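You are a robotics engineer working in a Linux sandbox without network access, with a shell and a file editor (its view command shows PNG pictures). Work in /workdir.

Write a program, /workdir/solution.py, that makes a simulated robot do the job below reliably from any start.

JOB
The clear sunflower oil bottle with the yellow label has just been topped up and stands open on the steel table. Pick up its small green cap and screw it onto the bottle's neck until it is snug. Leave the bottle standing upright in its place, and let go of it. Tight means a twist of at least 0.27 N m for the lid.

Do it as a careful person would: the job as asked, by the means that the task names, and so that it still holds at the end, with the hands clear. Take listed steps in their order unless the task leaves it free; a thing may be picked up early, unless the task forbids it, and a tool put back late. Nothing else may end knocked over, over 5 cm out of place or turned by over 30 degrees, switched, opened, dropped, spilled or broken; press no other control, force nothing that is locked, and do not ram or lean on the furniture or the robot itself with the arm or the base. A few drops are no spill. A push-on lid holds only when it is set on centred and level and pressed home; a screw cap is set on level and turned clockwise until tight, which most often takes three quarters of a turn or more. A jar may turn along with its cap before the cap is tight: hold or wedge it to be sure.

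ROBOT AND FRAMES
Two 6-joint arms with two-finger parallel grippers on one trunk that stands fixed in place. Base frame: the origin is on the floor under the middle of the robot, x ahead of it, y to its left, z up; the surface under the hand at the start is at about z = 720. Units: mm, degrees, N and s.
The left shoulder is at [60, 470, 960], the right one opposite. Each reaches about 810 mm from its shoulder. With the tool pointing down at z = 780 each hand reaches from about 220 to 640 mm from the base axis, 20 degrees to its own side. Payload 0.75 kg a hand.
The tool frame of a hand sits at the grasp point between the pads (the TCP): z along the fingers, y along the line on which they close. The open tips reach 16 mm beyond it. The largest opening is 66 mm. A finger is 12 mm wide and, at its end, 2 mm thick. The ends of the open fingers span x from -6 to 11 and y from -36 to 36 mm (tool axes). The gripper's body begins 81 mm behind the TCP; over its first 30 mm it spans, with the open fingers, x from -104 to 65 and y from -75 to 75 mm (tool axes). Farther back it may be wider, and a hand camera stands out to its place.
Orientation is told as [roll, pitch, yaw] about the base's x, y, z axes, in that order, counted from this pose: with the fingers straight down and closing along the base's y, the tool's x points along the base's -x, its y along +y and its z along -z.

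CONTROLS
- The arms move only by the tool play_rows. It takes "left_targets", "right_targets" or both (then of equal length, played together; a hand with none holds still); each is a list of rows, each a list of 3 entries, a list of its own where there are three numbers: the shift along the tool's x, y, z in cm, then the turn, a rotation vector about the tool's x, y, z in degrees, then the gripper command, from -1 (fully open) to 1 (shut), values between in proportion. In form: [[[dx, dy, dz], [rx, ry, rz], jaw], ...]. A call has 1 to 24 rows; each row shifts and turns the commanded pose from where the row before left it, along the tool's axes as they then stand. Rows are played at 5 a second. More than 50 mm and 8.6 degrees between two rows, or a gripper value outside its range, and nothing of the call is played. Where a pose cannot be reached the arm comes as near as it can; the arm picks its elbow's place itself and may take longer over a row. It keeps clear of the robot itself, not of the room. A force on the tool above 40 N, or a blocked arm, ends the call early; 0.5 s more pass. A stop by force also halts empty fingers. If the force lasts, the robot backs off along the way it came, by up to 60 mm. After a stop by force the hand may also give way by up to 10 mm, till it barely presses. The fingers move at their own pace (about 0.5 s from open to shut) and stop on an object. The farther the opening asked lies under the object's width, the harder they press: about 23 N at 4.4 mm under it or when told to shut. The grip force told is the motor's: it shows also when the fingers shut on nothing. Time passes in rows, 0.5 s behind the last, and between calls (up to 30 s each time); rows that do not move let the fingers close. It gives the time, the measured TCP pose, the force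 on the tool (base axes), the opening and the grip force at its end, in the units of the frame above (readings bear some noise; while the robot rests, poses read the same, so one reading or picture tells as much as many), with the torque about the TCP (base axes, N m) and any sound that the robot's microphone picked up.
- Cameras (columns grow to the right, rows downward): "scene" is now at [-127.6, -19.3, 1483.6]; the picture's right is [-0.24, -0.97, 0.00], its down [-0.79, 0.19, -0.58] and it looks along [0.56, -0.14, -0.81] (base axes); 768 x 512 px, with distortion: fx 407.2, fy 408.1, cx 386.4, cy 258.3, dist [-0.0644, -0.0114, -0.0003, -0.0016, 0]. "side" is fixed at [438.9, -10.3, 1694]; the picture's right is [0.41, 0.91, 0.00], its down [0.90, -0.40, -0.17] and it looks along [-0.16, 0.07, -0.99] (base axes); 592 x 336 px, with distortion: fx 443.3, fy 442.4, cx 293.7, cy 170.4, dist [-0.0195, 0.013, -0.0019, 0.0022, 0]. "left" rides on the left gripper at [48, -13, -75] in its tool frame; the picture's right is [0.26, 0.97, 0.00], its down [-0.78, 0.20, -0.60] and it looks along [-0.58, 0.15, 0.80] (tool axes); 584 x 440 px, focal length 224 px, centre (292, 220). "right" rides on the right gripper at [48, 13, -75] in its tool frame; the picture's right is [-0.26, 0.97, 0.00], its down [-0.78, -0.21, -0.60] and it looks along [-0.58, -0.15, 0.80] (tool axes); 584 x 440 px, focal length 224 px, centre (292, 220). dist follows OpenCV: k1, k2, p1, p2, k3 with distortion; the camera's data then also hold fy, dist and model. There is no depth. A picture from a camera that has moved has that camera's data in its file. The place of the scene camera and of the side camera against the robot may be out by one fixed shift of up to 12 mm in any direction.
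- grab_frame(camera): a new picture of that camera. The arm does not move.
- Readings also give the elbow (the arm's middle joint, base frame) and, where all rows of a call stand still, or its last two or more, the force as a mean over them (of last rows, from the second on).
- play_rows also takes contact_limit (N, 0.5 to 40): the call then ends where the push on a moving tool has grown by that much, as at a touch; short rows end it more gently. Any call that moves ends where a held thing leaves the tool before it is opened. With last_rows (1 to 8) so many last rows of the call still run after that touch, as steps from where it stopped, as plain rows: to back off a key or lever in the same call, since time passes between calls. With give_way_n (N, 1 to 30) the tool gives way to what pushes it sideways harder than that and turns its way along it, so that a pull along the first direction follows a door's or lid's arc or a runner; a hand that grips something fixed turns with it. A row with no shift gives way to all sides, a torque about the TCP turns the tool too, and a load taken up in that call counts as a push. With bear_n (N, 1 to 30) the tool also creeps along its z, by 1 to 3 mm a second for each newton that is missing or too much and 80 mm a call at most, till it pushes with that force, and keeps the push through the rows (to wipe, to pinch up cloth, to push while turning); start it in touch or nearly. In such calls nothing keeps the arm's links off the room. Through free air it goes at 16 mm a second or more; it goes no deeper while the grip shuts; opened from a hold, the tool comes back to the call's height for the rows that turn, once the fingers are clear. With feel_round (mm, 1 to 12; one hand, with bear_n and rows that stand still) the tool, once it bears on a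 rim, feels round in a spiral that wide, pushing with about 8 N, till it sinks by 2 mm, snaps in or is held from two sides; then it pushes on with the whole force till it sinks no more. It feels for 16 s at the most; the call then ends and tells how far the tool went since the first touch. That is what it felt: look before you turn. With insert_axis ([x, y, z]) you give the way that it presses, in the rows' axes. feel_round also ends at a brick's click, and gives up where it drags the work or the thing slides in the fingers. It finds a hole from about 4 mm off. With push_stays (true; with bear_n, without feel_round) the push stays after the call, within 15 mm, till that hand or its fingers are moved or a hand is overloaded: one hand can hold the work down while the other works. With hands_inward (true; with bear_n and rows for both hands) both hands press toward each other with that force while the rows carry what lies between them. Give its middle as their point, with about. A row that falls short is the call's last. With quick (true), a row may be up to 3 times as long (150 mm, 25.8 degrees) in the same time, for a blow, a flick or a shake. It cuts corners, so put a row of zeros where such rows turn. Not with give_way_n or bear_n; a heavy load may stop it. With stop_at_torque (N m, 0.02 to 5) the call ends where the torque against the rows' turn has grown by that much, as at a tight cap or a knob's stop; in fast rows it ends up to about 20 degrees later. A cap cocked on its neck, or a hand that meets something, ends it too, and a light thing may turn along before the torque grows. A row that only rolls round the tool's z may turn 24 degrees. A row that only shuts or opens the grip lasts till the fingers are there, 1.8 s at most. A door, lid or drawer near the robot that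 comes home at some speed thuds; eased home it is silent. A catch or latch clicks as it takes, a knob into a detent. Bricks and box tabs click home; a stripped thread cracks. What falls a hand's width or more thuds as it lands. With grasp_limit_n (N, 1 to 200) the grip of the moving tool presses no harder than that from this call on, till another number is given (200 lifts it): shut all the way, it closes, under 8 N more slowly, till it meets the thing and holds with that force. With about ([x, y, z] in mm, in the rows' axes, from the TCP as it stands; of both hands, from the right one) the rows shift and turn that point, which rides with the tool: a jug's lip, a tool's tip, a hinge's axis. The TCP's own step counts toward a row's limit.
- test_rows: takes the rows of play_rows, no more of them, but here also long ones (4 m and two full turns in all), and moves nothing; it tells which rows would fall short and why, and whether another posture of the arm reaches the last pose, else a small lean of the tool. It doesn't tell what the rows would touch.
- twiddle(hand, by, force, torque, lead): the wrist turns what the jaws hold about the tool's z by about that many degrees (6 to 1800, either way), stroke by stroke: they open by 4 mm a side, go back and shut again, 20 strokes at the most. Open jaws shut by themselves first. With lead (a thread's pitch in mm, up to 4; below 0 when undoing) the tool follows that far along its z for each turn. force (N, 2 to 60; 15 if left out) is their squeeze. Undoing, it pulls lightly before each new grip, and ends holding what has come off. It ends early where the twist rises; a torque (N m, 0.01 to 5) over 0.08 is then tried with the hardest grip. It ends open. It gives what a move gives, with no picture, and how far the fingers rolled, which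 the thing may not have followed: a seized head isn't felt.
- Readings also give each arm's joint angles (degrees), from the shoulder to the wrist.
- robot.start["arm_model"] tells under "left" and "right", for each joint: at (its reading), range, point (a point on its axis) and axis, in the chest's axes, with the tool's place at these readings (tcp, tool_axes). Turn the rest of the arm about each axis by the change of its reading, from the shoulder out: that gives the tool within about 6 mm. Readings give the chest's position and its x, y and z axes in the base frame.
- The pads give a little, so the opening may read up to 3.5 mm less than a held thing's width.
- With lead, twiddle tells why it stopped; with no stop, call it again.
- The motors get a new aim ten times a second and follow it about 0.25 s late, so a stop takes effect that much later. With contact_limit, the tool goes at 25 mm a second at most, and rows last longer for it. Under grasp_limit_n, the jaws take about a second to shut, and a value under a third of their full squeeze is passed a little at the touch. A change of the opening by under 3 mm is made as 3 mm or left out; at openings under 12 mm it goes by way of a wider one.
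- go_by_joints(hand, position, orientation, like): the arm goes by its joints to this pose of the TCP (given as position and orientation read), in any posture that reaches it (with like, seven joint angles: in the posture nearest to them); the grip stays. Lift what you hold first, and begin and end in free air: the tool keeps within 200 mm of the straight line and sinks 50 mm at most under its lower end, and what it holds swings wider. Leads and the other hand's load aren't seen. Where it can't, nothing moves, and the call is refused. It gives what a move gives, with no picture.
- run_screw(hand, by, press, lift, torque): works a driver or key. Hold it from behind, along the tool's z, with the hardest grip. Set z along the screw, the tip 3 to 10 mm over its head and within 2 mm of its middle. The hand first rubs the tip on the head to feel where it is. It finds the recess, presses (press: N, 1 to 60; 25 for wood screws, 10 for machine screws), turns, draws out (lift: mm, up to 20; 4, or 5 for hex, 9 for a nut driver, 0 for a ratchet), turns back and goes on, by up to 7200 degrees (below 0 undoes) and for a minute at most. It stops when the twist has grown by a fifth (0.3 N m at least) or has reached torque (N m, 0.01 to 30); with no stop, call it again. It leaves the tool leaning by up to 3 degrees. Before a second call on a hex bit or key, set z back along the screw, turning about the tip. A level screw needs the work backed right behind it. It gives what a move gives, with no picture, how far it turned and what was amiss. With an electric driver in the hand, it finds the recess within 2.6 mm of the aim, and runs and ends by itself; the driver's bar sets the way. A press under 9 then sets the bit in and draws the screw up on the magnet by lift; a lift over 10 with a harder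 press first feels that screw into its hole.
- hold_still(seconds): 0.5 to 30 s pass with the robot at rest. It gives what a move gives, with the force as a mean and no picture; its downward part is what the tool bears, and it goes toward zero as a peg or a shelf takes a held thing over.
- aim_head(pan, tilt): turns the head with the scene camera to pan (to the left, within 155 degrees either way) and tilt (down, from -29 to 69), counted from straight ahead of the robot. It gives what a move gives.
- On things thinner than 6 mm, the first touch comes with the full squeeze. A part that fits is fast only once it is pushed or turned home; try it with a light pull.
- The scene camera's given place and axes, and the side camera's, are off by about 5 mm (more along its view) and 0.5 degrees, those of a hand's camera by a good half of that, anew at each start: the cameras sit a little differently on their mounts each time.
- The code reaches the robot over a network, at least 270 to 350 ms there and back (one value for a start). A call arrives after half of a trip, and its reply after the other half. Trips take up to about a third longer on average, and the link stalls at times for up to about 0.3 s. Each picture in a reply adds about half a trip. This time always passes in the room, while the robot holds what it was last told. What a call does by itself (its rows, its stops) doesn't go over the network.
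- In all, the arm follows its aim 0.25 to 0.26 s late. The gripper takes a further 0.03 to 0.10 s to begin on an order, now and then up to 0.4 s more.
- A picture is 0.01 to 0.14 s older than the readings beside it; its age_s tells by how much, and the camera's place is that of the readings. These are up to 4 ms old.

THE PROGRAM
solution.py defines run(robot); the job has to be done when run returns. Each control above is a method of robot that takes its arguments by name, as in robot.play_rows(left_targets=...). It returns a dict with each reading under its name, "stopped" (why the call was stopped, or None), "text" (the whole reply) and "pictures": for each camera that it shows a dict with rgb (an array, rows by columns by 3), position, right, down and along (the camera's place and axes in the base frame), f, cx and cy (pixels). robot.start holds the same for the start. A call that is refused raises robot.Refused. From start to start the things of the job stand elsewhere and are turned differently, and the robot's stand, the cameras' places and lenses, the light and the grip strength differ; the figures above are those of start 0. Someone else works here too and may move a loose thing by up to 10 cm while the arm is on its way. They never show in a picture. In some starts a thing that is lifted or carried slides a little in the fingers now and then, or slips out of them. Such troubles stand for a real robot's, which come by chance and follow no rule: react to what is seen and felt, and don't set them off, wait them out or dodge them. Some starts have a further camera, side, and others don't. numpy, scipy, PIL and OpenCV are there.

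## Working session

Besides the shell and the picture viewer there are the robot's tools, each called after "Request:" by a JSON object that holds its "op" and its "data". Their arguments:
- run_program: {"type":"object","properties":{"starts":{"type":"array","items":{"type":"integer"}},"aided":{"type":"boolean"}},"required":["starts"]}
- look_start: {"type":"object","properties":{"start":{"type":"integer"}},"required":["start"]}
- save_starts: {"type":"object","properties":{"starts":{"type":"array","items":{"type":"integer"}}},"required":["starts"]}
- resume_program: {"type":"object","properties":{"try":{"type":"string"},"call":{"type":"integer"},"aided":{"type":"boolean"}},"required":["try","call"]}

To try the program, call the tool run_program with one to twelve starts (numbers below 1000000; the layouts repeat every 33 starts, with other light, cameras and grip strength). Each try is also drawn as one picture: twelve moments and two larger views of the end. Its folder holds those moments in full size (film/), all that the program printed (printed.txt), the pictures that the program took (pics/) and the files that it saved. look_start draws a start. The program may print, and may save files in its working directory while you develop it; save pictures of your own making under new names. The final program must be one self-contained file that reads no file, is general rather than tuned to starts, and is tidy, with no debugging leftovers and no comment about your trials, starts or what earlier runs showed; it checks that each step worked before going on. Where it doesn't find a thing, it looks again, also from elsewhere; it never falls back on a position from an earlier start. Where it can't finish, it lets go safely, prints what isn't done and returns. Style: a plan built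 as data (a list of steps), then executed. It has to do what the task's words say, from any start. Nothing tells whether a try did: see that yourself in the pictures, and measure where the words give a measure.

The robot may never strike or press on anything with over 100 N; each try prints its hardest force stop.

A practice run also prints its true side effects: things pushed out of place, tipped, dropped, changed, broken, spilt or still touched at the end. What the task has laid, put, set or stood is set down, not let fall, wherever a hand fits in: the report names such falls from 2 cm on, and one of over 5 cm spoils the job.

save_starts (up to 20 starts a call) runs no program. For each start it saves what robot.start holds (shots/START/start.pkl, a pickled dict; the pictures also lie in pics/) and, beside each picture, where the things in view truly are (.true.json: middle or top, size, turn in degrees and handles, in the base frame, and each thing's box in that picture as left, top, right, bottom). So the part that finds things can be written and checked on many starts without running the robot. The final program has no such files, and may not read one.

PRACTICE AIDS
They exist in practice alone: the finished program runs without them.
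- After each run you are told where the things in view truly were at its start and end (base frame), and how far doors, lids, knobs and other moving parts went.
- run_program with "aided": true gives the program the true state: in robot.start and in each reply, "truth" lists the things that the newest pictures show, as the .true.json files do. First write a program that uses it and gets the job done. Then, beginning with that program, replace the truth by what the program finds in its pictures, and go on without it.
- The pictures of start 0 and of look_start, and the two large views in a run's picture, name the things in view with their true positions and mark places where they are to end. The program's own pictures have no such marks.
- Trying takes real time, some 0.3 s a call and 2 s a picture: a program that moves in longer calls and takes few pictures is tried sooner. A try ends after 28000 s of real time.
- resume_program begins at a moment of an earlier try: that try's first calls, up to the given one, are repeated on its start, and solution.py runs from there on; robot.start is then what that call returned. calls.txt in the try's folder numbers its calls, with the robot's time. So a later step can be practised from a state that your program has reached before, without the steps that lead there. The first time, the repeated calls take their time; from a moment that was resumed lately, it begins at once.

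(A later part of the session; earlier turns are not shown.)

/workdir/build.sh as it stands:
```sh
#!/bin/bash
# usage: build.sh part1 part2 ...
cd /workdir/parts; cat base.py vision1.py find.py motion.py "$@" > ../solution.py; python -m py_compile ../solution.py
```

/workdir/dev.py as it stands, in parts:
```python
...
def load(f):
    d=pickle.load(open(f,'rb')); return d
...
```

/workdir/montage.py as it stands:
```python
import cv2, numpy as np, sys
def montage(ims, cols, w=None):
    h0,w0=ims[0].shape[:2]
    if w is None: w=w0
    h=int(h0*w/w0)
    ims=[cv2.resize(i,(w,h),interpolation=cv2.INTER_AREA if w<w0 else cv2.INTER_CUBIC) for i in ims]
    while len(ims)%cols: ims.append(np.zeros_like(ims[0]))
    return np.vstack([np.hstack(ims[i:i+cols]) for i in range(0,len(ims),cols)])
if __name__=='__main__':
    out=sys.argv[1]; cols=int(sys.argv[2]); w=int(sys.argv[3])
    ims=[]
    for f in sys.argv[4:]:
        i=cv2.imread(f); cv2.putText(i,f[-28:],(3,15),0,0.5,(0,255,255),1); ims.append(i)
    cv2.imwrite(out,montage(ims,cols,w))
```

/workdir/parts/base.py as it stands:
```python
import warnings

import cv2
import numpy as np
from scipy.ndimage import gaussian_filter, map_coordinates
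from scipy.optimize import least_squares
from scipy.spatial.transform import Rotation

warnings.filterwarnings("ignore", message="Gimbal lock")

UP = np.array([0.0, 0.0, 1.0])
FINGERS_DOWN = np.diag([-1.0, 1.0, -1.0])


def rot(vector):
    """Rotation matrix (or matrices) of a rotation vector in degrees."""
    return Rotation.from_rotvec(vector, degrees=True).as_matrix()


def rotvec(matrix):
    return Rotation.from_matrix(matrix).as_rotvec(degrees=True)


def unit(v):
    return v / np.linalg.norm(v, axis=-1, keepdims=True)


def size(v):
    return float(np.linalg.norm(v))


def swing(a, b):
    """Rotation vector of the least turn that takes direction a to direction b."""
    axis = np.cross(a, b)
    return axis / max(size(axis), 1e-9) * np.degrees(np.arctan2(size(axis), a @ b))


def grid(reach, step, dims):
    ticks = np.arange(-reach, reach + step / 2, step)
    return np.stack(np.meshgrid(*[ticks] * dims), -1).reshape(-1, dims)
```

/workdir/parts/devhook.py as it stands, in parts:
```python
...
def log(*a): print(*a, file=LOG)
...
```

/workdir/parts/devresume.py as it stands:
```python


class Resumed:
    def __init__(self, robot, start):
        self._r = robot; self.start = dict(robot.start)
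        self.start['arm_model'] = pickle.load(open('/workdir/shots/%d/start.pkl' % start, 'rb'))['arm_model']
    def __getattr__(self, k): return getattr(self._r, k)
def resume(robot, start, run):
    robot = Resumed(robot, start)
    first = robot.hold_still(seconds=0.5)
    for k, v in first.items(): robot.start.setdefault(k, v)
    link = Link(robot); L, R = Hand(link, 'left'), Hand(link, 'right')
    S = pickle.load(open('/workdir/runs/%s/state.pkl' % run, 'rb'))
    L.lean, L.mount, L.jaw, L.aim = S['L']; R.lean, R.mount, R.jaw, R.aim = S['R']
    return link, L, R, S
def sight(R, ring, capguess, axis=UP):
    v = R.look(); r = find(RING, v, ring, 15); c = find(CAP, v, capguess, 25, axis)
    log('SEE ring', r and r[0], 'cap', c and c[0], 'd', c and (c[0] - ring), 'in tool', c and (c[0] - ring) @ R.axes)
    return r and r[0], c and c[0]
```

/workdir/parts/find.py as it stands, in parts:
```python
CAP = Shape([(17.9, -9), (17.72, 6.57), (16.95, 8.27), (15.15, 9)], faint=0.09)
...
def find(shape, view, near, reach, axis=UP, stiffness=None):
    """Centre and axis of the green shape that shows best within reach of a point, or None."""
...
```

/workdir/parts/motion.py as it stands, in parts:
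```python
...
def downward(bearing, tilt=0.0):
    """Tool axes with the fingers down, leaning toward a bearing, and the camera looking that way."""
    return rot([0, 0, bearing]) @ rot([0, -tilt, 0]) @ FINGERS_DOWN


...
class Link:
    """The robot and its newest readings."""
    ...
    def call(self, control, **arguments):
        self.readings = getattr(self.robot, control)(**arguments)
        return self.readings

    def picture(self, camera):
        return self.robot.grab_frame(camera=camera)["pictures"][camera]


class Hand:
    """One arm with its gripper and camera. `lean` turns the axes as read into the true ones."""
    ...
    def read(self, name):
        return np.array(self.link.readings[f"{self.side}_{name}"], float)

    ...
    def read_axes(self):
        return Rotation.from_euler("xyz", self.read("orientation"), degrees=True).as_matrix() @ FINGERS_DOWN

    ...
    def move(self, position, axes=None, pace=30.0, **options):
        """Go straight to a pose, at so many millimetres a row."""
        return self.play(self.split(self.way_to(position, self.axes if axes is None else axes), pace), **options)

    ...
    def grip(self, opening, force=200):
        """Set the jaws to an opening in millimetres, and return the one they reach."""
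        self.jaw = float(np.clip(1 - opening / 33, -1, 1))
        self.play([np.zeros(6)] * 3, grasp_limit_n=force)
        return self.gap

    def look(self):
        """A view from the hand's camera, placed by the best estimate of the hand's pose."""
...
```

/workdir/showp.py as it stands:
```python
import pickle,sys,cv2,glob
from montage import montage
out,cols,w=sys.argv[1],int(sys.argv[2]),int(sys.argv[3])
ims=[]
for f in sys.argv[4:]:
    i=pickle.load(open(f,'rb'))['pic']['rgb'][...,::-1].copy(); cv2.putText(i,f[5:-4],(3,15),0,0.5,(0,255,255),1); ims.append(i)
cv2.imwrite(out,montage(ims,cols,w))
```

View /workdir/viz/a.png

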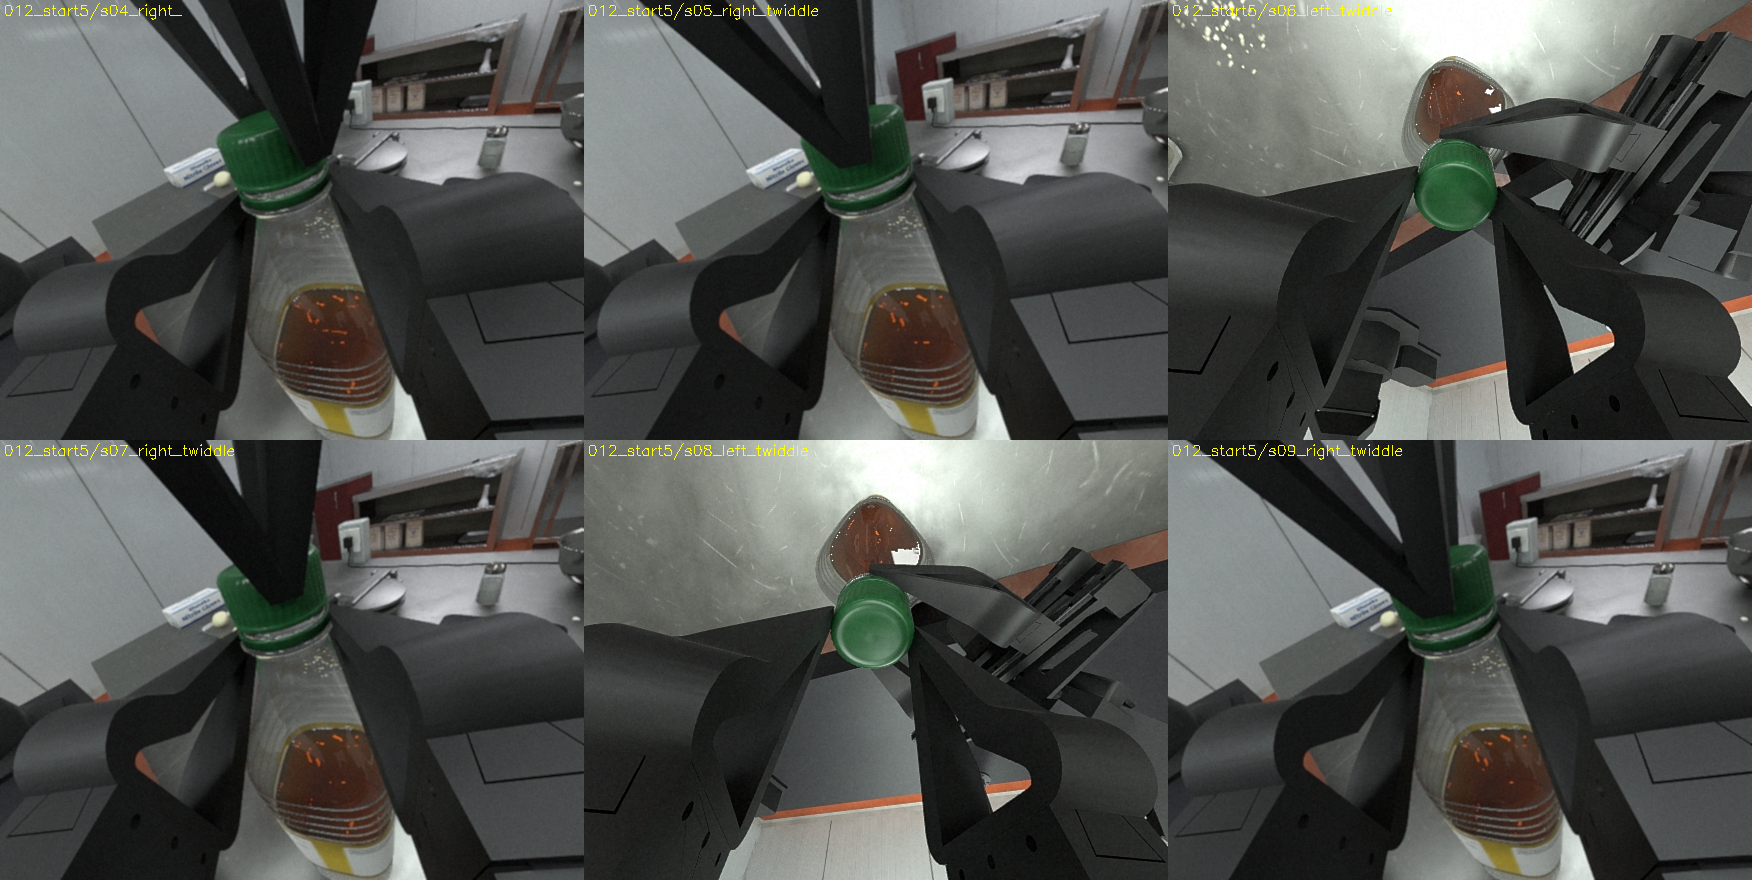

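```bash
cd /workdir; cat > parts/exp8.py <<'E'


def run(robot):
    link, L, R, S = resume(robot, 5, '011_start5'); ring = S['ring']
    L.aim = L.read_axes
    Z = np.zeros(6)
    def roll(a, per=20, **k):
        n = int(np.ceil(abs(a) / per)); rows = [[[0, 0, 0], [0, 0, a / n], L.jaw]] * n
        L.aim = L.aim @ rot([0, 0, a])
        return link.call('play_rows', left_targets=rows, **k)['stopped']
    for s in range(2):
        L.grip(50); L.aim = L.read_axes
        roll(-(140 - L.read('joint angles')[6]))
        v = L.look(); f = find(CAP, v, L.position - UP * 10, 20); log('cap in tool', f and (f[0] - L.position) @ L.axes)
        L.grip(0)
        for i in range(14):
            roll(20, 10); R.look() if i % 3 == 0 else None
            log('TQ', L.read('wrist_torque') @ L.read_axes[:, 2], R.read('wrist_torque')[2], R.read('orientation'))
E
./build.sh devhook.py devresume.py exp8.py; tail -12 runs/012_start5/calls.txt | head -4
```

```text
123 243.4 s grab_frame
124 245.3 s play_rows
125 245.6 s grab_frame
126 275.0 s twiddle
```

Request:
{"op": "resume_program", "data": {"try": "012_start5", "call": 125, "aided": true}}

```text
start 5: the program ran to its end; ended at 304 s after 47 calls; force stops 0; side effects: oil was pushed out of place; picture: runs/013_start5/film.png
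truly, at the start (base frame, mm): lid middle [410.0, 80.0, 729.0], turned -90.0 degrees; sunflower oil bottle middle [342.0, -138.0, 856.0], turned 104.0 degrees
truly, at the end (base frame, mm): lid middle [325.0, 33.0, 989.0], turned -52.0 degrees; sunflower oil bottle middle [322.0, 37.0, 858.0], turned 69.0 degrees; kitchen scale tare button middle [564.0, -55.0, 739.0], slid to -0.0 (shut 0.0, open 2.0); kitchen scale middle [650.0, 0.0, 729.0], turned -90.0 degrees; right table drawer middle [375.0, -145.0, 592.0], slid to 0.0 (shut 0.0, open 380.0)
truly, parts that move: kitchen scale tare button slides from 0 (shut) to 2 (open) mm: -0 at the start, -0 to -0 on the way, -0 at the end; right table drawer slides from 0 (shut) to 380 (open) mm: 0 at the start, 0 to 0 on the way, 0 at the end
```

```bash
cd /workdir; cat runs/013_start5/log.txt | sed -E 's/  +/ /g; s/ q\[.* ([-0-9.]+) ?\] ?$/ j7=\1/; s/pr left=2 l//' | cut -c1-150; python showp.py viz/a.png 4 480 $(ls runs/013_start5/s*.pkl | head -8)
```

```text
 #1 t248.7 pr left=3 gl=200 l p[316.7 58.6 994.7] F[-1.5 3.4 1.3] T[-0.35 -0.12 -0.03] gap 50.2/0.0 j7=-145.4
 #2 t252.5 pr left=15 l p[315.7 59.2 992.5] F[ 0.5 -1.1 4.9] T[0.34 0.13 0. ] gap 50.2/0.1 j7=139.3
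 #3 s01_left_.pkl [('lid', [311.0, 53.0, 989.0], 108.0, 0), ('sun', [311.0, 53.0, 857.0], 119.0, 0)]
cap in tool [ 5. -2.5 2.1]
 #4 t254.7 pr left=3 gl=200 l p[316.7 59.8 992.6] F[-4.5 9.8 -1. ] T[-0.12 0.05 -0.03] gap 34.9/33.3 j7=140.
 #5 t255.9  p[317.4 59.5 992.1] F[ 1.8 -1.7 6.1] T[0.26 0.21 0.1 ] gap 34.9/32.9 j7=120.7
 #6 s02_right_.pkl [('lid', [309.0, 54.0, 989.0], 89.0, 0), ('sun', [310.0, 54.0, 857.0], 119.0, 0)]
TQ -0.07341793838371134 -0.25 [ 37.7 86.6 -98.1]
 #7 t257.6  p[317.6 59.3 991.9] F[ 2.9 -3.3 6.2] T[0.22 0.05 0.07] gap 34.9/32.8 j7=100.9
TQ -0.05668763253220423 -0.09 [ 38.5 86.5 -97.1]
 #8 t258.9  p[318.1 58.9 992. ] F[-7.7 15.3 0.6] T[-0.13 -0.54 0.06] gap 34.9/32.8 j7=80.7
TQ -0.10615168505599097 -0.14 [ 38.6 86.5 -97.1]
 #9 t260.1  p[318.2 58.4 991.6] F[ 4.6 -6.5 6.2] T[ 0.16 -0.24 0.09] gap 34.9/32.8 j7=60.5
 #10 s03_right_.pkl [('lid', [309.0, 54.0, 988.0], 29.0, 0), ('sun', [310.0, 54.0, 857.0], 119.0, 0)]
TQ -0.10100885751702945 -0.1 [ 36.7 86.6 -99. ]
 #11 t261.8  p[318. 57.7 991.1] F[ 9.6 -17.4 12.1] T[0.19 0.2 0.44] gap 34.9/32.7 j7=41.9
TQ -0.4167233909322776 -0.18 [ 36.6 86.5 -99. ]
 #12 t263.1  p[316.8 57.4 991. ] F[ 0.2 -3.3 3.1] T[-0.3 -0.24 0.71] gap 34.8/33.4 j7=23.1
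TQ -0.735697589868486 -0.54 [ 33.9 86.7 -101.7]
 #13 t264.4  p[313.2 55.5 990.8] F[-4.3 1.7 -0.7] T[-0.27 -0.55 0.76] gap 34.6/32.5 j7=3.3
 #14 s04_right_.pkl [('lid', [305.0, 53.0, 987.0], -26.0, 0), ('sun', [305.0, 53.0, 856.0], 96.0, 0)]
TQ -0.8059865726939156 -0.55 [ 38.6 86.8 -96.8]
 #15 t266.2  p[313. 56.7 990.9] F[-8.6 9.7 -2.7] T[-0.31 -0.2 0.91] gap 35.2/32.3 j7=-16.1
TQ -0.9318538520942661 -0.55 [ 28.7 87.2 -106.9]
 #16 t267.6  p[314.4 53.4 991.2] F[ 6.4 -10.3 7. ] T[ 0.04 0.04 -0.23] gap 35.1/33.5 q[ 60.1 28.2 0. 62.9 -3.7 90.8 -28.3] stopped in row 2 (left hand
 TEXT stops so far: 1 | stopped in row 2 (left hand): the arm was blocked (hand on the other arm); the commanded pose is now the measured one
TQ 0.23341656379795958 0.35 [ 35.8 86.8 -100.3]
 #17 t269.1  p[311.2 50.2 991.1] F[-0.6 2.5 -1.7] T[-0.42 0.02 -0.72] gap 34.9/32.8 q[ 60.4 28.2 0. 62.8 -3.1 90.4 -39.1] stopped in row 2 (left hand)
 TEXT stops so far: 2 | stopped in row 2 (left hand): the arm was blocked (hand on the other arm); the commanded pose is now the measured one
 #18 s05_right_.pkl [('lid', [304.0, 50.0, 988.0], -45.0, 1), ('sun', [305.0, 53.0, 857.0], 73.0, 1)]
TQ 0.7051261612196142 0.49 [ 32.4 86.9 -103.4]
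 #19 t270.9  p[311.1 48.6 991.2] F[-8.7 6.8 -7.5] T[-0.09 -0.33 1.5 ] gap 35.2/33.1 j7=-50.4
 TEXT stops so far: 2
TQ -1.513774213403689 -1.16 [ 34.2 86.9 -101.8]
 #20 t272.1  p[309.1 45.6 992.7] F[-1.5 -3.5 1. ] T[-0.8 0. 0.81] gap 34.9/32.8 j7=-72.5
 TEXT stops so far: 2
TQ -0.8331566885882213 -0.84 [ 28.8 87.1 -107.5]
 #21 t273.3  p[309.3 47.2 993.4] F[ 3.5 -9.7 6.4] T[-0.29 0.21 0.78] gap 34.9/32.9 j7=-93.
 TEXT stops so far: 2
 #22 s06_right_.pkl [('lid', [311.0, 49.0, 988.0], -67.0, 2), ('sun', [311.0, 53.0, 857.0], 54.0, 2)]
TQ -0.7803687099212514 -0.57 [ 25.3 87.2 -111.4]
 #23 t275.0  p[307.3 47.8 992.9] F[-4.8 0.3 -1.4] T[-0.22 -0.02 0.48] gap 32.9/26.2 j7=-114.2
 TEXT stops so far: 2
TQ -0.48562191364993273 -0.44 [ 36.1 86.9 -101.1]
 #24 t276.6 pr left=3 gl=200 l p[309. 49.8 992.9] F[-3.9 5. -0.2] T[-0.28 0. -0.03] gap 48.9/0.0 j7=-116.4
 TEXT stops so far: 2
 #25 t278.4 pr left=13 l p[297.6 45.7 993.4] F[ 0.6 -3. 0.5] T[ 0.28 0.08 -0.25] gap 54.8/15.9 q[ 61.9 28. 0. 62.8 -2.8 91.3 -71.8] stopped in row 5 (
 TEXT stops so far: 3 | stopped in row 5 (left hand): the arm was blocked (hand on the other arm); the commanded pose is now the measured one
 #26 s07_left_.pkl [('lid', [315.0, 49.0, 988.0], -69.0, 1), ('sun', [316.0, 48.0, 857.0], 52.0, 1)]
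cap in tool None
 #27 t285.2 pr left=3 gl=200 l p[296.8 45.9 993.6] F[-5.1 9.5 -4. ] T[ 0.01 -0.13 -0.56] gap 51.9/27.5 j7=-74.3
 TEXT stops so far: 3
 #28 t286.9  p[298. 49.5 994.4] F[-2.2 4. 4.9] T[0.56 0.13 0. ] gap 15.8/32.3 j7=-92.6
 TEXT stops so far: 3
 #29 s08_right_.pkl [('lid', [328.0, 41.0, 988.0], -71.0, 1), ('sun', [325.0, 42.0, 857.0], 50.0, 1)]
TQ 0.021230110279616386 0.23 [ -9.5 87.5 -148.1]
 #30 t288.8  p[299.8 49.9 993.8] F[-0.3 3.7 2.1] T[0.57 0.3 0.8 ] gap 15.3/33.1 j7=-109.3
 TEXT stops so far: 3
TQ -0.7668928340278983 -0.48 [ 14.9 87.4 -123.5]
 #31 t290.0  p[302.2 50.9 993.7] F[ 0.9 -0.6 6.3] T[ 1.11 -0.03 0.72] gap 18.3/33.0 j7=-128.9
 TEXT stops so far: 3
TQ -0.6893044992117423 -0.75 [ 26.6 87.2 -111.8]
 #32 t291.2  p[302.4 49.7 994.1] F[-2.1 4.4 2. ] T[ 0.46 -0.71 1.04] gap 15.8/32.6 j7=-148.2
 TEXT stops so far: 3
 #33 s09_right_.pkl [('lid', [325.0, 40.0, 988.0], -67.0, 1), ('sun', [326.0, 41.0, 857.0], 54.0, 1)]
TQ -1.0655197567789414 -0.8 [ 31.2 87. -107.1]
 #34 t293.0  p[301.5 48.9 994.9] F[-2.4 3.3 2.6] T[ 0.07 -0.82 1.1 ] gap 12.4/32.7 j7=-168.
 TEXT stops so far: 3
TQ -1.1421290562085729 -0.84 [ 17.4 87.3 -121.1]
 #35 t294.0  p[301.3 48.6 995. ] F[ 1.2 -4.8 6.6] T[ 0.36 -0.85 1.26] gap 11.8/33.4 j7=-170.9
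 TEXT left hand out of reach, approached as far as the arm can: row 1 (row 1: joint 6 at its end (1 is at the shoulder); short by 1.0 mm and 7.0 degre
TQ -1.2929141100624428 -0.91 [ 14.9 87.4 -123.6]
 #36 t295.1  p[301.6 48.4 995. ] F[ 4.6 -8.2 8.4] T[ 0.18 -0.48 1.04] gap 11.5/32.9 j7=-171.6
 TEXT left hand out of reach, approached as far as the arm can: row 1 (row 1: joint 6 at its end (1 is at the shoulder); short by 1.0 mm and 10.0 degr
 #37 s10_right_.pkl [('lid', [326.0, 33.0, 988.0], -56.0, 2), ('sun', [324.0, 38.0, 858.0], 65.0, 2)]
TQ -1.0574979797505577 -0.72 [ 13.4 87.4 -125.2]
 #38 t296.7  p[301.7 48.1 995.1] F[ 2.1 -2.6 3.8] T[-0.07 -0.41 0.9 ] gap 11.5/33.5 j7=-171.9
 TEXT left hand out of reach, approached as far as the arm can: row 1 (row 1: joint 6 at its end (1 is at the shoulder); short by 1.0 mm and 10.0 degr
TQ -0.9221098817739517 -0.82 [ 12.7 87.4 -125.9]
 #39 t297.7  p[301.5 48. 995.1] F[-0.3 4.2 0.9] T[-0.25 -0.5 0.82] gap 11.2/33.2 j7=-172.
 TEXT left hand out of reach, approached as far as the arm can: row 1 (row 1: joint 6 at its end (1 is at the shoulder); short by 1.0 mm and 10.0 degr
TQ -0.854018083167299 -0.77 [ 13.1 87.4 -125.4]
 #40 t298.7  p[301.3 47.9 995.1] F[2.7 0.9 3.6] T[-0.23 -0.42 0.79] gap 10.9/33.6 j7=-172.1
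 TEXT left hand out of reach, approached as far as the arm can: row 1 (row 1: joint 6 at its end (1 is at the shoulder); short by 1.0 mm and 10.0 degr
 #41 s11_right_.pkl [('lid', [326.0, 33.0, 989.0], -55.0, 3), ('sun', [323.0, 37.0, 858.0], 66.0, 2)]
TQ -0.8210816508475632 -0.8 [ 15.5 87.3 -123.1]
 #42 t300.2  p[301. 47.7 995.2] F[2.7 0.6 3.6] T[-0.22 -0.58 0.73] gap 10.7/33.3 j7=-172.2
 TEXT left hand out of reach, approached as far as the arm can: row 1 (row 1: joint 6 at its end (1 is at the shoulder); short by 1.0 mm and 10.0 degr
TQ -0.7705664379849123 -0.69 [ 16.1 87.3 -122.4]
 #43 t301.3  p[300.9 47.7 995.2] F[0.9 3.3 0.8] T[-0.44 -0.76 0.78] gap 10.5/33.2 j7=-172.4
 TEXT left hand out of reach, approached as far as the arm can: row 1 (row 1: joint 6 at its end (1 is at the shoulder); short by 1.0 mm and 10.0 degr
TQ -0.8400477480227931 -0.68 [ 16.2 87.3 -122.4]
 #44 t302.3  p[300.6 47.5 995.3] F[1.1 6. 0. ] T[-0.34 -0.43 0.73] gap 10.2/32.8 j7=-172.4
 TEXT left hand out of reach, approached as far as the arm can: row 1 (row 1: joint 6 at its end (1 is at the shoulder); short by 1.0 mm and 10.0 degr
 #45 s12_right_.pkl [('lid', [325.0, 33.0, 989.0], -53.0, 3), ('sun', [322.0, 37.0, 858.0], 68.0, 2)]
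TQ -0.7712697849212755 -0.71 [ 17.7 87.3 -120.8]
 #46 t303.8  p[300.5 47.6 995.2] F[ 1. 6.3 -0.3] T[-0.4 -0.65 0.67] gap 9.8/33.2 j7=-172.6
 TEXT left hand out of reach, approached as far as the arm can: row 1 (row 1: joint 6 at its end (1 is at the shoulder); short by 1.0 mm and 10.0 degr
TQ -0.7291363409542562 -0.59 [ 17.9 87.3 -120.6]
```

View /workdir/viz/a.png

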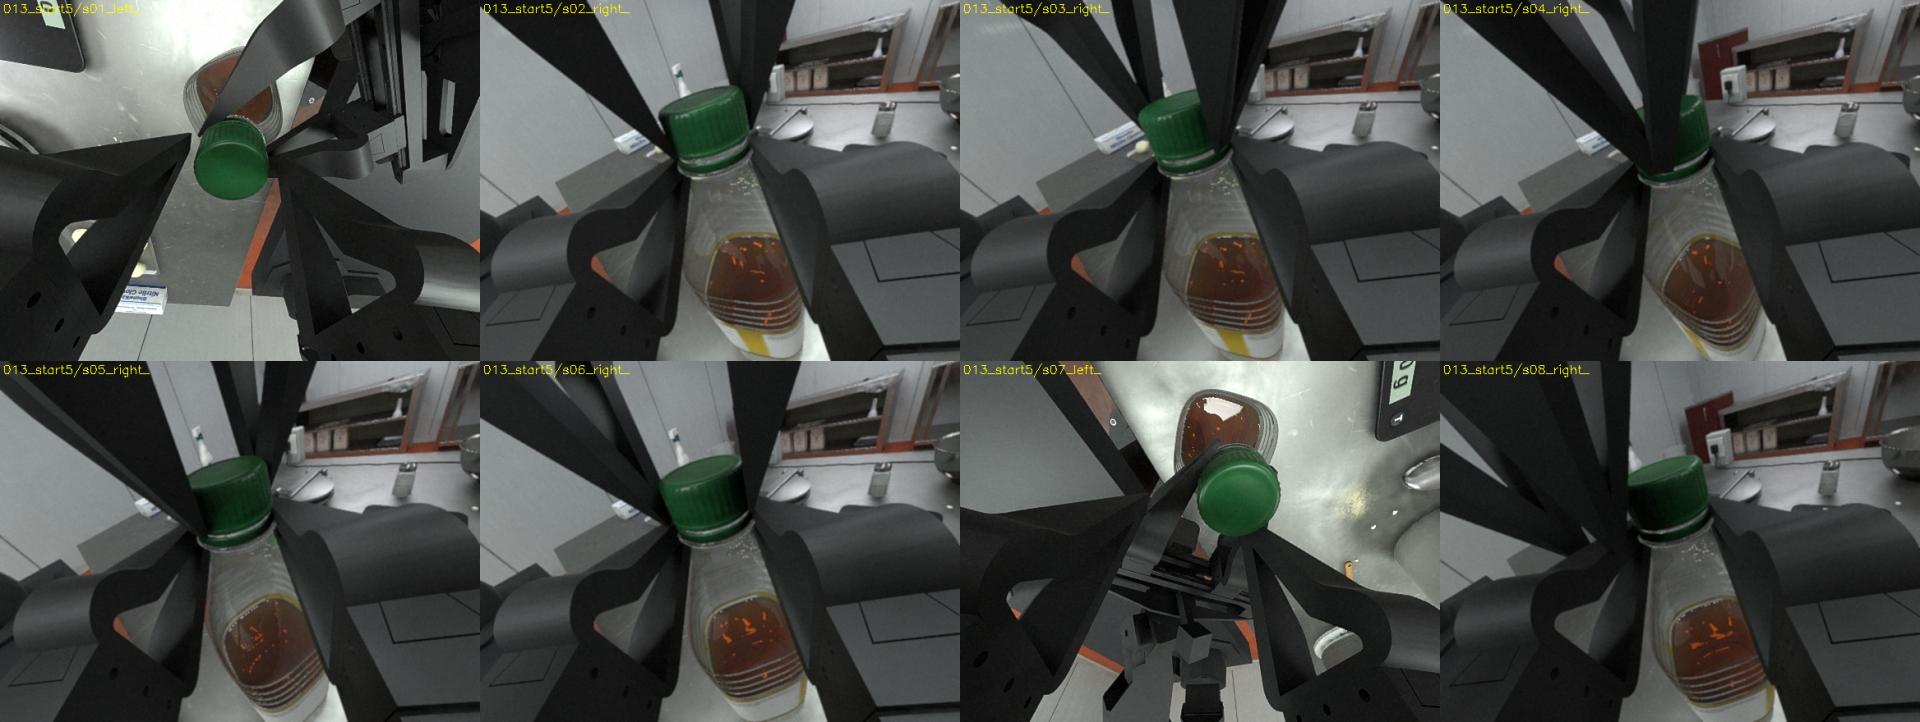

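```bash
cd /workdir; cat > parts/exp9.py <<'E'


def run(robot):
    link = Link(robot); L, R = Hand(link, 'left'), Hand(link, 'right')
    L.move(np.array([310, 340, 1120.]), downward(-25), 45); R.move(np.array([310, -340, 1120.]), downward(0), 45)
    link.call('aim_head', pan=0, tilt=52)
    link.picture('scene')
    L.grip(0); print(L.read('grasp_force'))
E
./build.sh devhook.py exp9.py
```

```text
(no output)
```

Request:
{"op": "run_program", "data": {"starts": [0,1,2,3,4,6,7,8,9,11,13,14], "aided": true}}

```text
start 0: the program ran to its end; ended at 8 s after 5 calls; force stops 0; side effects: none; picture: runs/014_start0/film.png
truly, at the start (base frame, mm): lid middle [410.0, 130.0, 729.0], turned -90.0 degrees; sunflower oil bottle middle [448.0, 41.0, 856.0], turned 6.0 degrees
truly, at the end (base frame, mm): lid middle [410.0, 130.0, 729.0], turned -90.0 degrees; sunflower oil bottle middle [448.0, 41.0, 856.0], turned 6.0 degrees
18.6

start 1: the program ran to its end; ended at 8 s after 5 calls; force stops 0; side effects: none; picture: runs/014_start1/film.png
truly, at the start (base frame, mm): lid middle [460.0, 30.0, 729.0], turned -90.0 degrees; sunflower oil bottle middle [329.0, -39.0, 856.0], turned 124.0 degrees
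truly, at the end (base frame, mm): lid middle [460.0, 30.0, 729.0], turned -90.0 degrees; sunflower oil bottle middle [329.0, -39.0, 856.0], turned 124.0 degrees
26.1

start 2: the program ran to its end; ended at 8 s after 5 calls; force stops 0; side effects: none; picture: runs/014_start2/film.png
truly, at the start (base frame, mm): lid middle [460.0, 130.0, 729.0], turned -90.0 degrees; sunflower oil bottle middle [363.0, 49.0, 856.0], turned -157.0 degrees
truly, at the end (base frame, mm): lid middle [460.0, 130.0, 729.0], turned -90.0 degrees; sunflower oil bottle middle [363.0, 49.0, 856.0], turned -157.0 degrees
23.1

start 3: the program ran to its end; ended at 8 s after 5 calls; force stops 0; side effects: none; picture: runs/014_start3/film.png
truly, at the start (base frame, mm): lid middle [510.0, 30.0, 729.0], turned -90.0 degrees; sunflower oil bottle middle [528.0, -194.0, 856.0], turned -146.0 degrees
truly, at the end (base frame, mm): lid middle [510.0, 30.0, 729.0], turned -90.0 degrees; sunflower oil bottle middle [528.0, -194.0, 856.0], turned -146.0 degrees
26.0

start 4: the program ran to its end; ended at 8 s after 5 calls; force stops 0; side effects: none; picture: runs/014_start4/film.png
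truly, at the start (base frame, mm): lid middle [410.0, 80.0, 729.0], turned -90.0 degrees; sunflower oil bottle middle [312.0, -49.0, 856.0], turned 172.0 degrees
truly, at the end (base frame, mm): lid middle [410.0, 80.0, 729.0], turned -90.0 degrees; sunflower oil bottle middle [312.0, -49.0, 856.0], turned 172.0 degrees
24.6

start 6: the program ran to its end; ended at 8 s after 5 calls; force stops 0; side effects: none; picture: runs/014_start6/film.png
truly, at the start (base frame, mm): lid middle [410.0, 130.0, 729.0], turned -90.0 degrees; sunflower oil bottle middle [346.0, -137.0, 856.0], turned 155.0 degrees
truly, at the end (base frame, mm): lid middle [410.0, 130.0, 729.0], turned -90.0 degrees; sunflower oil bottle middle [346.0, -137.0, 856.0], turned 155.0 degrees
16.2

start 7: the program ran to its end; ended at 8 s after 5 calls; force stops 0; side effects: none; picture: runs/014_start7/film.png
truly, at the start (base frame, mm): lid middle [460.0, 130.0, 729.0], turned -90.0 degrees; sunflower oil bottle middle [277.0, 14.0, 856.0], turned -23.0 degrees
truly, at the end (base frame, mm): lid middle [460.0, 130.0, 729.0], turned -90.0 degrees; sunflower oil bottle middle [277.0, 14.0, 856.0], turned -23.0 degrees
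24.6

start 8: the program ran to its end; ended at 8 s after 5 calls; force stops 0; side effects: none; picture: runs/014_start8/film.png
truly, at the start (base frame, mm): lid middle [460.0, 80.0, 729.0], turned -90.0 degrees; sunflower oil bottle middle [288.0, -114.0, 856.0], turned 90.0 degrees
truly, at the end (base frame, mm): lid middle [460.0, 80.0, 729.0], turned -90.0 degrees; sunflower oil bottle middle [288.0, -114.0, 856.0], turned 90.0 degrees
25.2

start 9: the program ran to its end; ended at 8 s after 5 calls; force stops 0; side effects: none; picture: runs/014_start9/film.png
truly, at the start (base frame, mm): lid middle [510.0, 130.0, 729.0], turned -90.0 degrees; sunflower oil bottle middle [418.0, -115.0, 856.0], turned 70.0 degrees
truly, at the end (base frame, mm): lid middle [510.0, 130.0, 729.0], turned -90.0 degrees; sunflower oil bottle middle [418.0, -115.0, 856.0], turned 70.0 degrees
25.4

start 11: the program ran to its end; ended at 8 s after 5 calls; force stops 0; side effects: none; picture: runs/014_start11/film.png
truly, at the start (base frame, mm): lid middle [460.0, 130.0, 729.0], turned -90.0 degrees; sunflower oil bottle middle [409.0, -62.0, 856.0], turned 12.0 degrees
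truly, at the end (base frame, mm): lid middle [460.0, 130.0, 729.0], turned -90.0 degrees; sunflower oil bottle middle [409.0, -62.0, 856.0], turned 12.0 degrees
20.3

start 13: the program ran to its end; ended at 7 s after 5 calls; force stops 0; side effects: none; picture: runs/014_start13/film.png
truly, at the start (base frame, mm): lid middle [460.0, 30.0, 729.0], turned -90.0 degrees; sunflower oil bottle middle [305.0, -178.0, 856.0], turned 167.0 degrees
truly, at the end (base frame, mm): lid middle [460.0, 30.0, 729.0], turned -90.0 degrees; sunflower oil bottle middle [305.0, -178.0, 856.0], turned 167.0 degrees
26.2

start 14: the program ran to its end; ended at 8 s after 5 calls; force stops 0; side effects: none; picture: runs/014_start14/film.png
truly, at the start (base frame, mm): lid middle [510.0, 130.0, 729.0], turned -90.0 degrees; sunflower oil bottle middle [532.0, 21.0, 856.0], turned -69.0 degrees
truly, at the end (base frame, mm): lid middle [510.0, 130.0, 729.0], turned -90.0 degrees; sunflower oil bottle middle [532.0, 21.0, 856.0], turned -69.0 degrees
15.5
```

Request:
{"op": "run_program", "data": {"starts": [15,17,18,19,21,22,24,25,26,28,29,31], "aided": true}}

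```text
start 15: the program ran to its end; ended at 8 s after 5 calls; force stops 0; side effects: none; picture: runs/015_start15/film.png
truly, at the start (base frame, mm): lid middle [460.0, 80.0, 729.0], turned -90.0 degrees; sunflower oil bottle middle [498.0, -129.0, 856.0], turned -43.0 degrees
truly, at the end (base frame, mm): lid middle [460.0, 80.0, 729.0], turned -90.0 degrees; sunflower oil bottle middle [498.0, -129.0, 856.0], turned -43.0 degrees
23.5

start 17: the program ran to its end; ended at 7 s after 5 calls; force stops 0; side effects: none; picture: runs/015_start17/film.png
truly, at the start (base frame, mm): lid middle [510.0, 30.0, 729.0], turned -90.0 degrees; sunflower oil bottle middle [397.0, -222.0, 856.0], turned -106.0 degrees
truly, at the end (base frame, mm): lid middle [510.0, 30.0, 729.0], turned -90.0 degrees; sunflower oil bottle middle [397.0, -222.0, 856.0], turned -106.0 degrees
22.8

start 18: the program ran to its end; ended at 8 s after 5 calls; force stops 0; side effects: none; picture: runs/015_start18/film.png
truly, at the start (base frame, mm): lid middle [460.0, 130.0, 729.0], turned -90.0 degrees; sunflower oil bottle middle [401.0, 5.0, 856.0], turned -21.0 degrees
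truly, at the end (base frame, mm): lid middle [460.0, 130.0, 729.0], turned -90.0 degrees; sunflower oil bottle middle [401.0, 5.0, 856.0], turned -21.0 degrees
25.3

start 19: the program ran to its end; ended at 8 s after 5 calls; force stops 0; side effects: none; picture: runs/015_start19/film.png
truly, at the start (base frame, mm): lid middle [410.0, 80.0, 729.0], turned -90.0 degrees; sunflower oil bottle middle [368.0, -30.0, 856.0], turned -21.0 degrees
truly, at the end (base frame, mm): lid middle [410.0, 80.0, 729.0], turned -90.0 degrees; sunflower oil bottle middle [368.0, -30.0, 856.0], turned -21.0 degrees
18.4

start 21: the program ran to its end; ended at 8 s after 5 calls; force stops 0; side effects: none; picture: runs/015_start21/film.png
truly, at the start (base frame, mm): lid middle [510.0, 30.0, 729.0], turned -90.0 degrees; sunflower oil bottle middle [519.0, -161.0, 856.0], turned -66.0 degrees
truly, at the end (base frame, mm): lid middle [510.0, 30.0, 729.0], turned -90.0 degrees; sunflower oil bottle middle [519.0, -161.0, 856.0], turned -66.0 degrees
18.7

start 22: the program ran to its end; ended at 8 s after 5 calls; force stops 0; side effects: none; picture: runs/015_start22/film.png
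truly, at the start (base frame, mm): lid middle [460.0, 80.0, 729.0], turned -90.0 degrees; sunflower oil bottle middle [364.0, -50.0, 856.0], turned 81.0 degrees
truly, at the end (base frame, mm): lid middle [460.0, 80.0, 729.0], turned -90.0 degrees; sunflower oil bottle middle [364.0, -50.0, 856.0], turned 81.0 degrees
25.7

start 24: the program ran to its end; ended at 8 s after 5 calls; force stops 0; side effects: none; picture: runs/015_start24/film.png
truly, at the start (base frame, mm): lid middle [510.0, 80.0, 729.0], turned -90.0 degrees; sunflower oil bottle middle [494.0, -79.0, 856.0], turned -63.0 degrees
truly, at the end (base frame, mm): lid middle [510.0, 80.0, 729.0], turned -90.0 degrees; sunflower oil bottle middle [494.0, -79.0, 856.0], turned -63.0 degrees
25.6

start 25: the program ran to its end; ended at 8 s after 5 calls; force stops 0; side effects: none; picture: runs/015_start25/film.png
truly, at the start (base frame, mm): lid middle [460.0, 30.0, 729.0], turned -90.0 degrees; sunflower oil bottle middle [325.0, -124.0, 856.0], turned -63.0 degrees
truly, at the end (base frame, mm): lid middle [460.0, 30.0, 729.0], turned -90.0 degrees; sunflower oil bottle middle [325.0, -124.0, 856.0], turned -63.0 degrees
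21.2

start 26: the program ran to its end; ended at 8 s after 5 calls; force stops 0; side effects: none; picture: runs/015_start26/film.png
truly, at the start (base frame, mm): lid middle [510.0, 80.0, 729.0], turned -90.0 degrees; sunflower oil bottle middle [371.0, -3.0, 856.0], turned -155.0 degrees
truly, at the end (base frame, mm): lid middle [510.0, 80.0, 729.0], turned -90.0 degrees; sunflower oil bottle middle [371.0, -3.0, 856.0], turned -155.0 degrees
23.7

start 28: the program ran to its end; ended at 7 s after 5 calls; force stops 0; side effects: none; picture: runs/015_start28/film.png
truly, at the start (base frame, mm): lid middle [510.0, 30.0, 729.0], turned -90.0 degrees; sunflower oil bottle middle [398.0, -86.0, 856.0], turned -58.0 degrees
truly, at the end (base frame, mm): lid middle [510.0, 30.0, 729.0], turned -90.0 degrees; sunflower oil bottle middle [398.0, -86.0, 856.0], turned -58.0 degrees
21.6

start 29: the program ran to its end; ended at 8 s after 5 calls; force stops 0; side effects: none; picture: runs/015_start29/film.png
truly, at the start (base frame, mm): lid middle [460.0, 80.0, 729.0], turned -90.0 degrees; sunflower oil bottle middle [296.0, -108.0, 856.0], turned 159.0 degrees
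truly, at the end (base frame, mm): lid middle [460.0, 80.0, 729.0], turned -90.0 degrees; sunflower oil bottle middle [296.0, -108.0, 856.0], turned 159.0 degrees
25.6

start 31: the program ran to its end; ended at 8 s after 5 calls; force stops 0; side effects: none; picture: runs/015_start31/film.png
truly, at the start (base frame, mm): lid middle [410.0, 80.0, 729.0], turned -90.0 degrees; sunflower oil bottle middle [305.0, -127.0, 856.0], turned -88.0 degrees
truly, at the end (base frame, mm): lid middle [410.0, 80.0, 729.0], turned -90.0 degrees; sunflower oil bottle middle [305.0, -127.0, 856.0], turned -88.0 degrees
25.3
```

```bash
cd /workdir; python - <<'E'
import pickle,glob,cv2,numpy as np
from montage import montage
ims=[]
for f in sorted(glob.glob('runs/01[45]_start*/s01_scene_.pkl')):
    i=pickle.load(open(f,'rb'))['pic']['rgb'][130:400,200:600,::-1].copy(); cv2.putText(i,f[9:-15],(3,15),0,0.5,(0,255,255),1); ims.append(i)
cv2.imwrite('viz/a.png',montage(ims,5,380))
E
```

```text
(no output)
```

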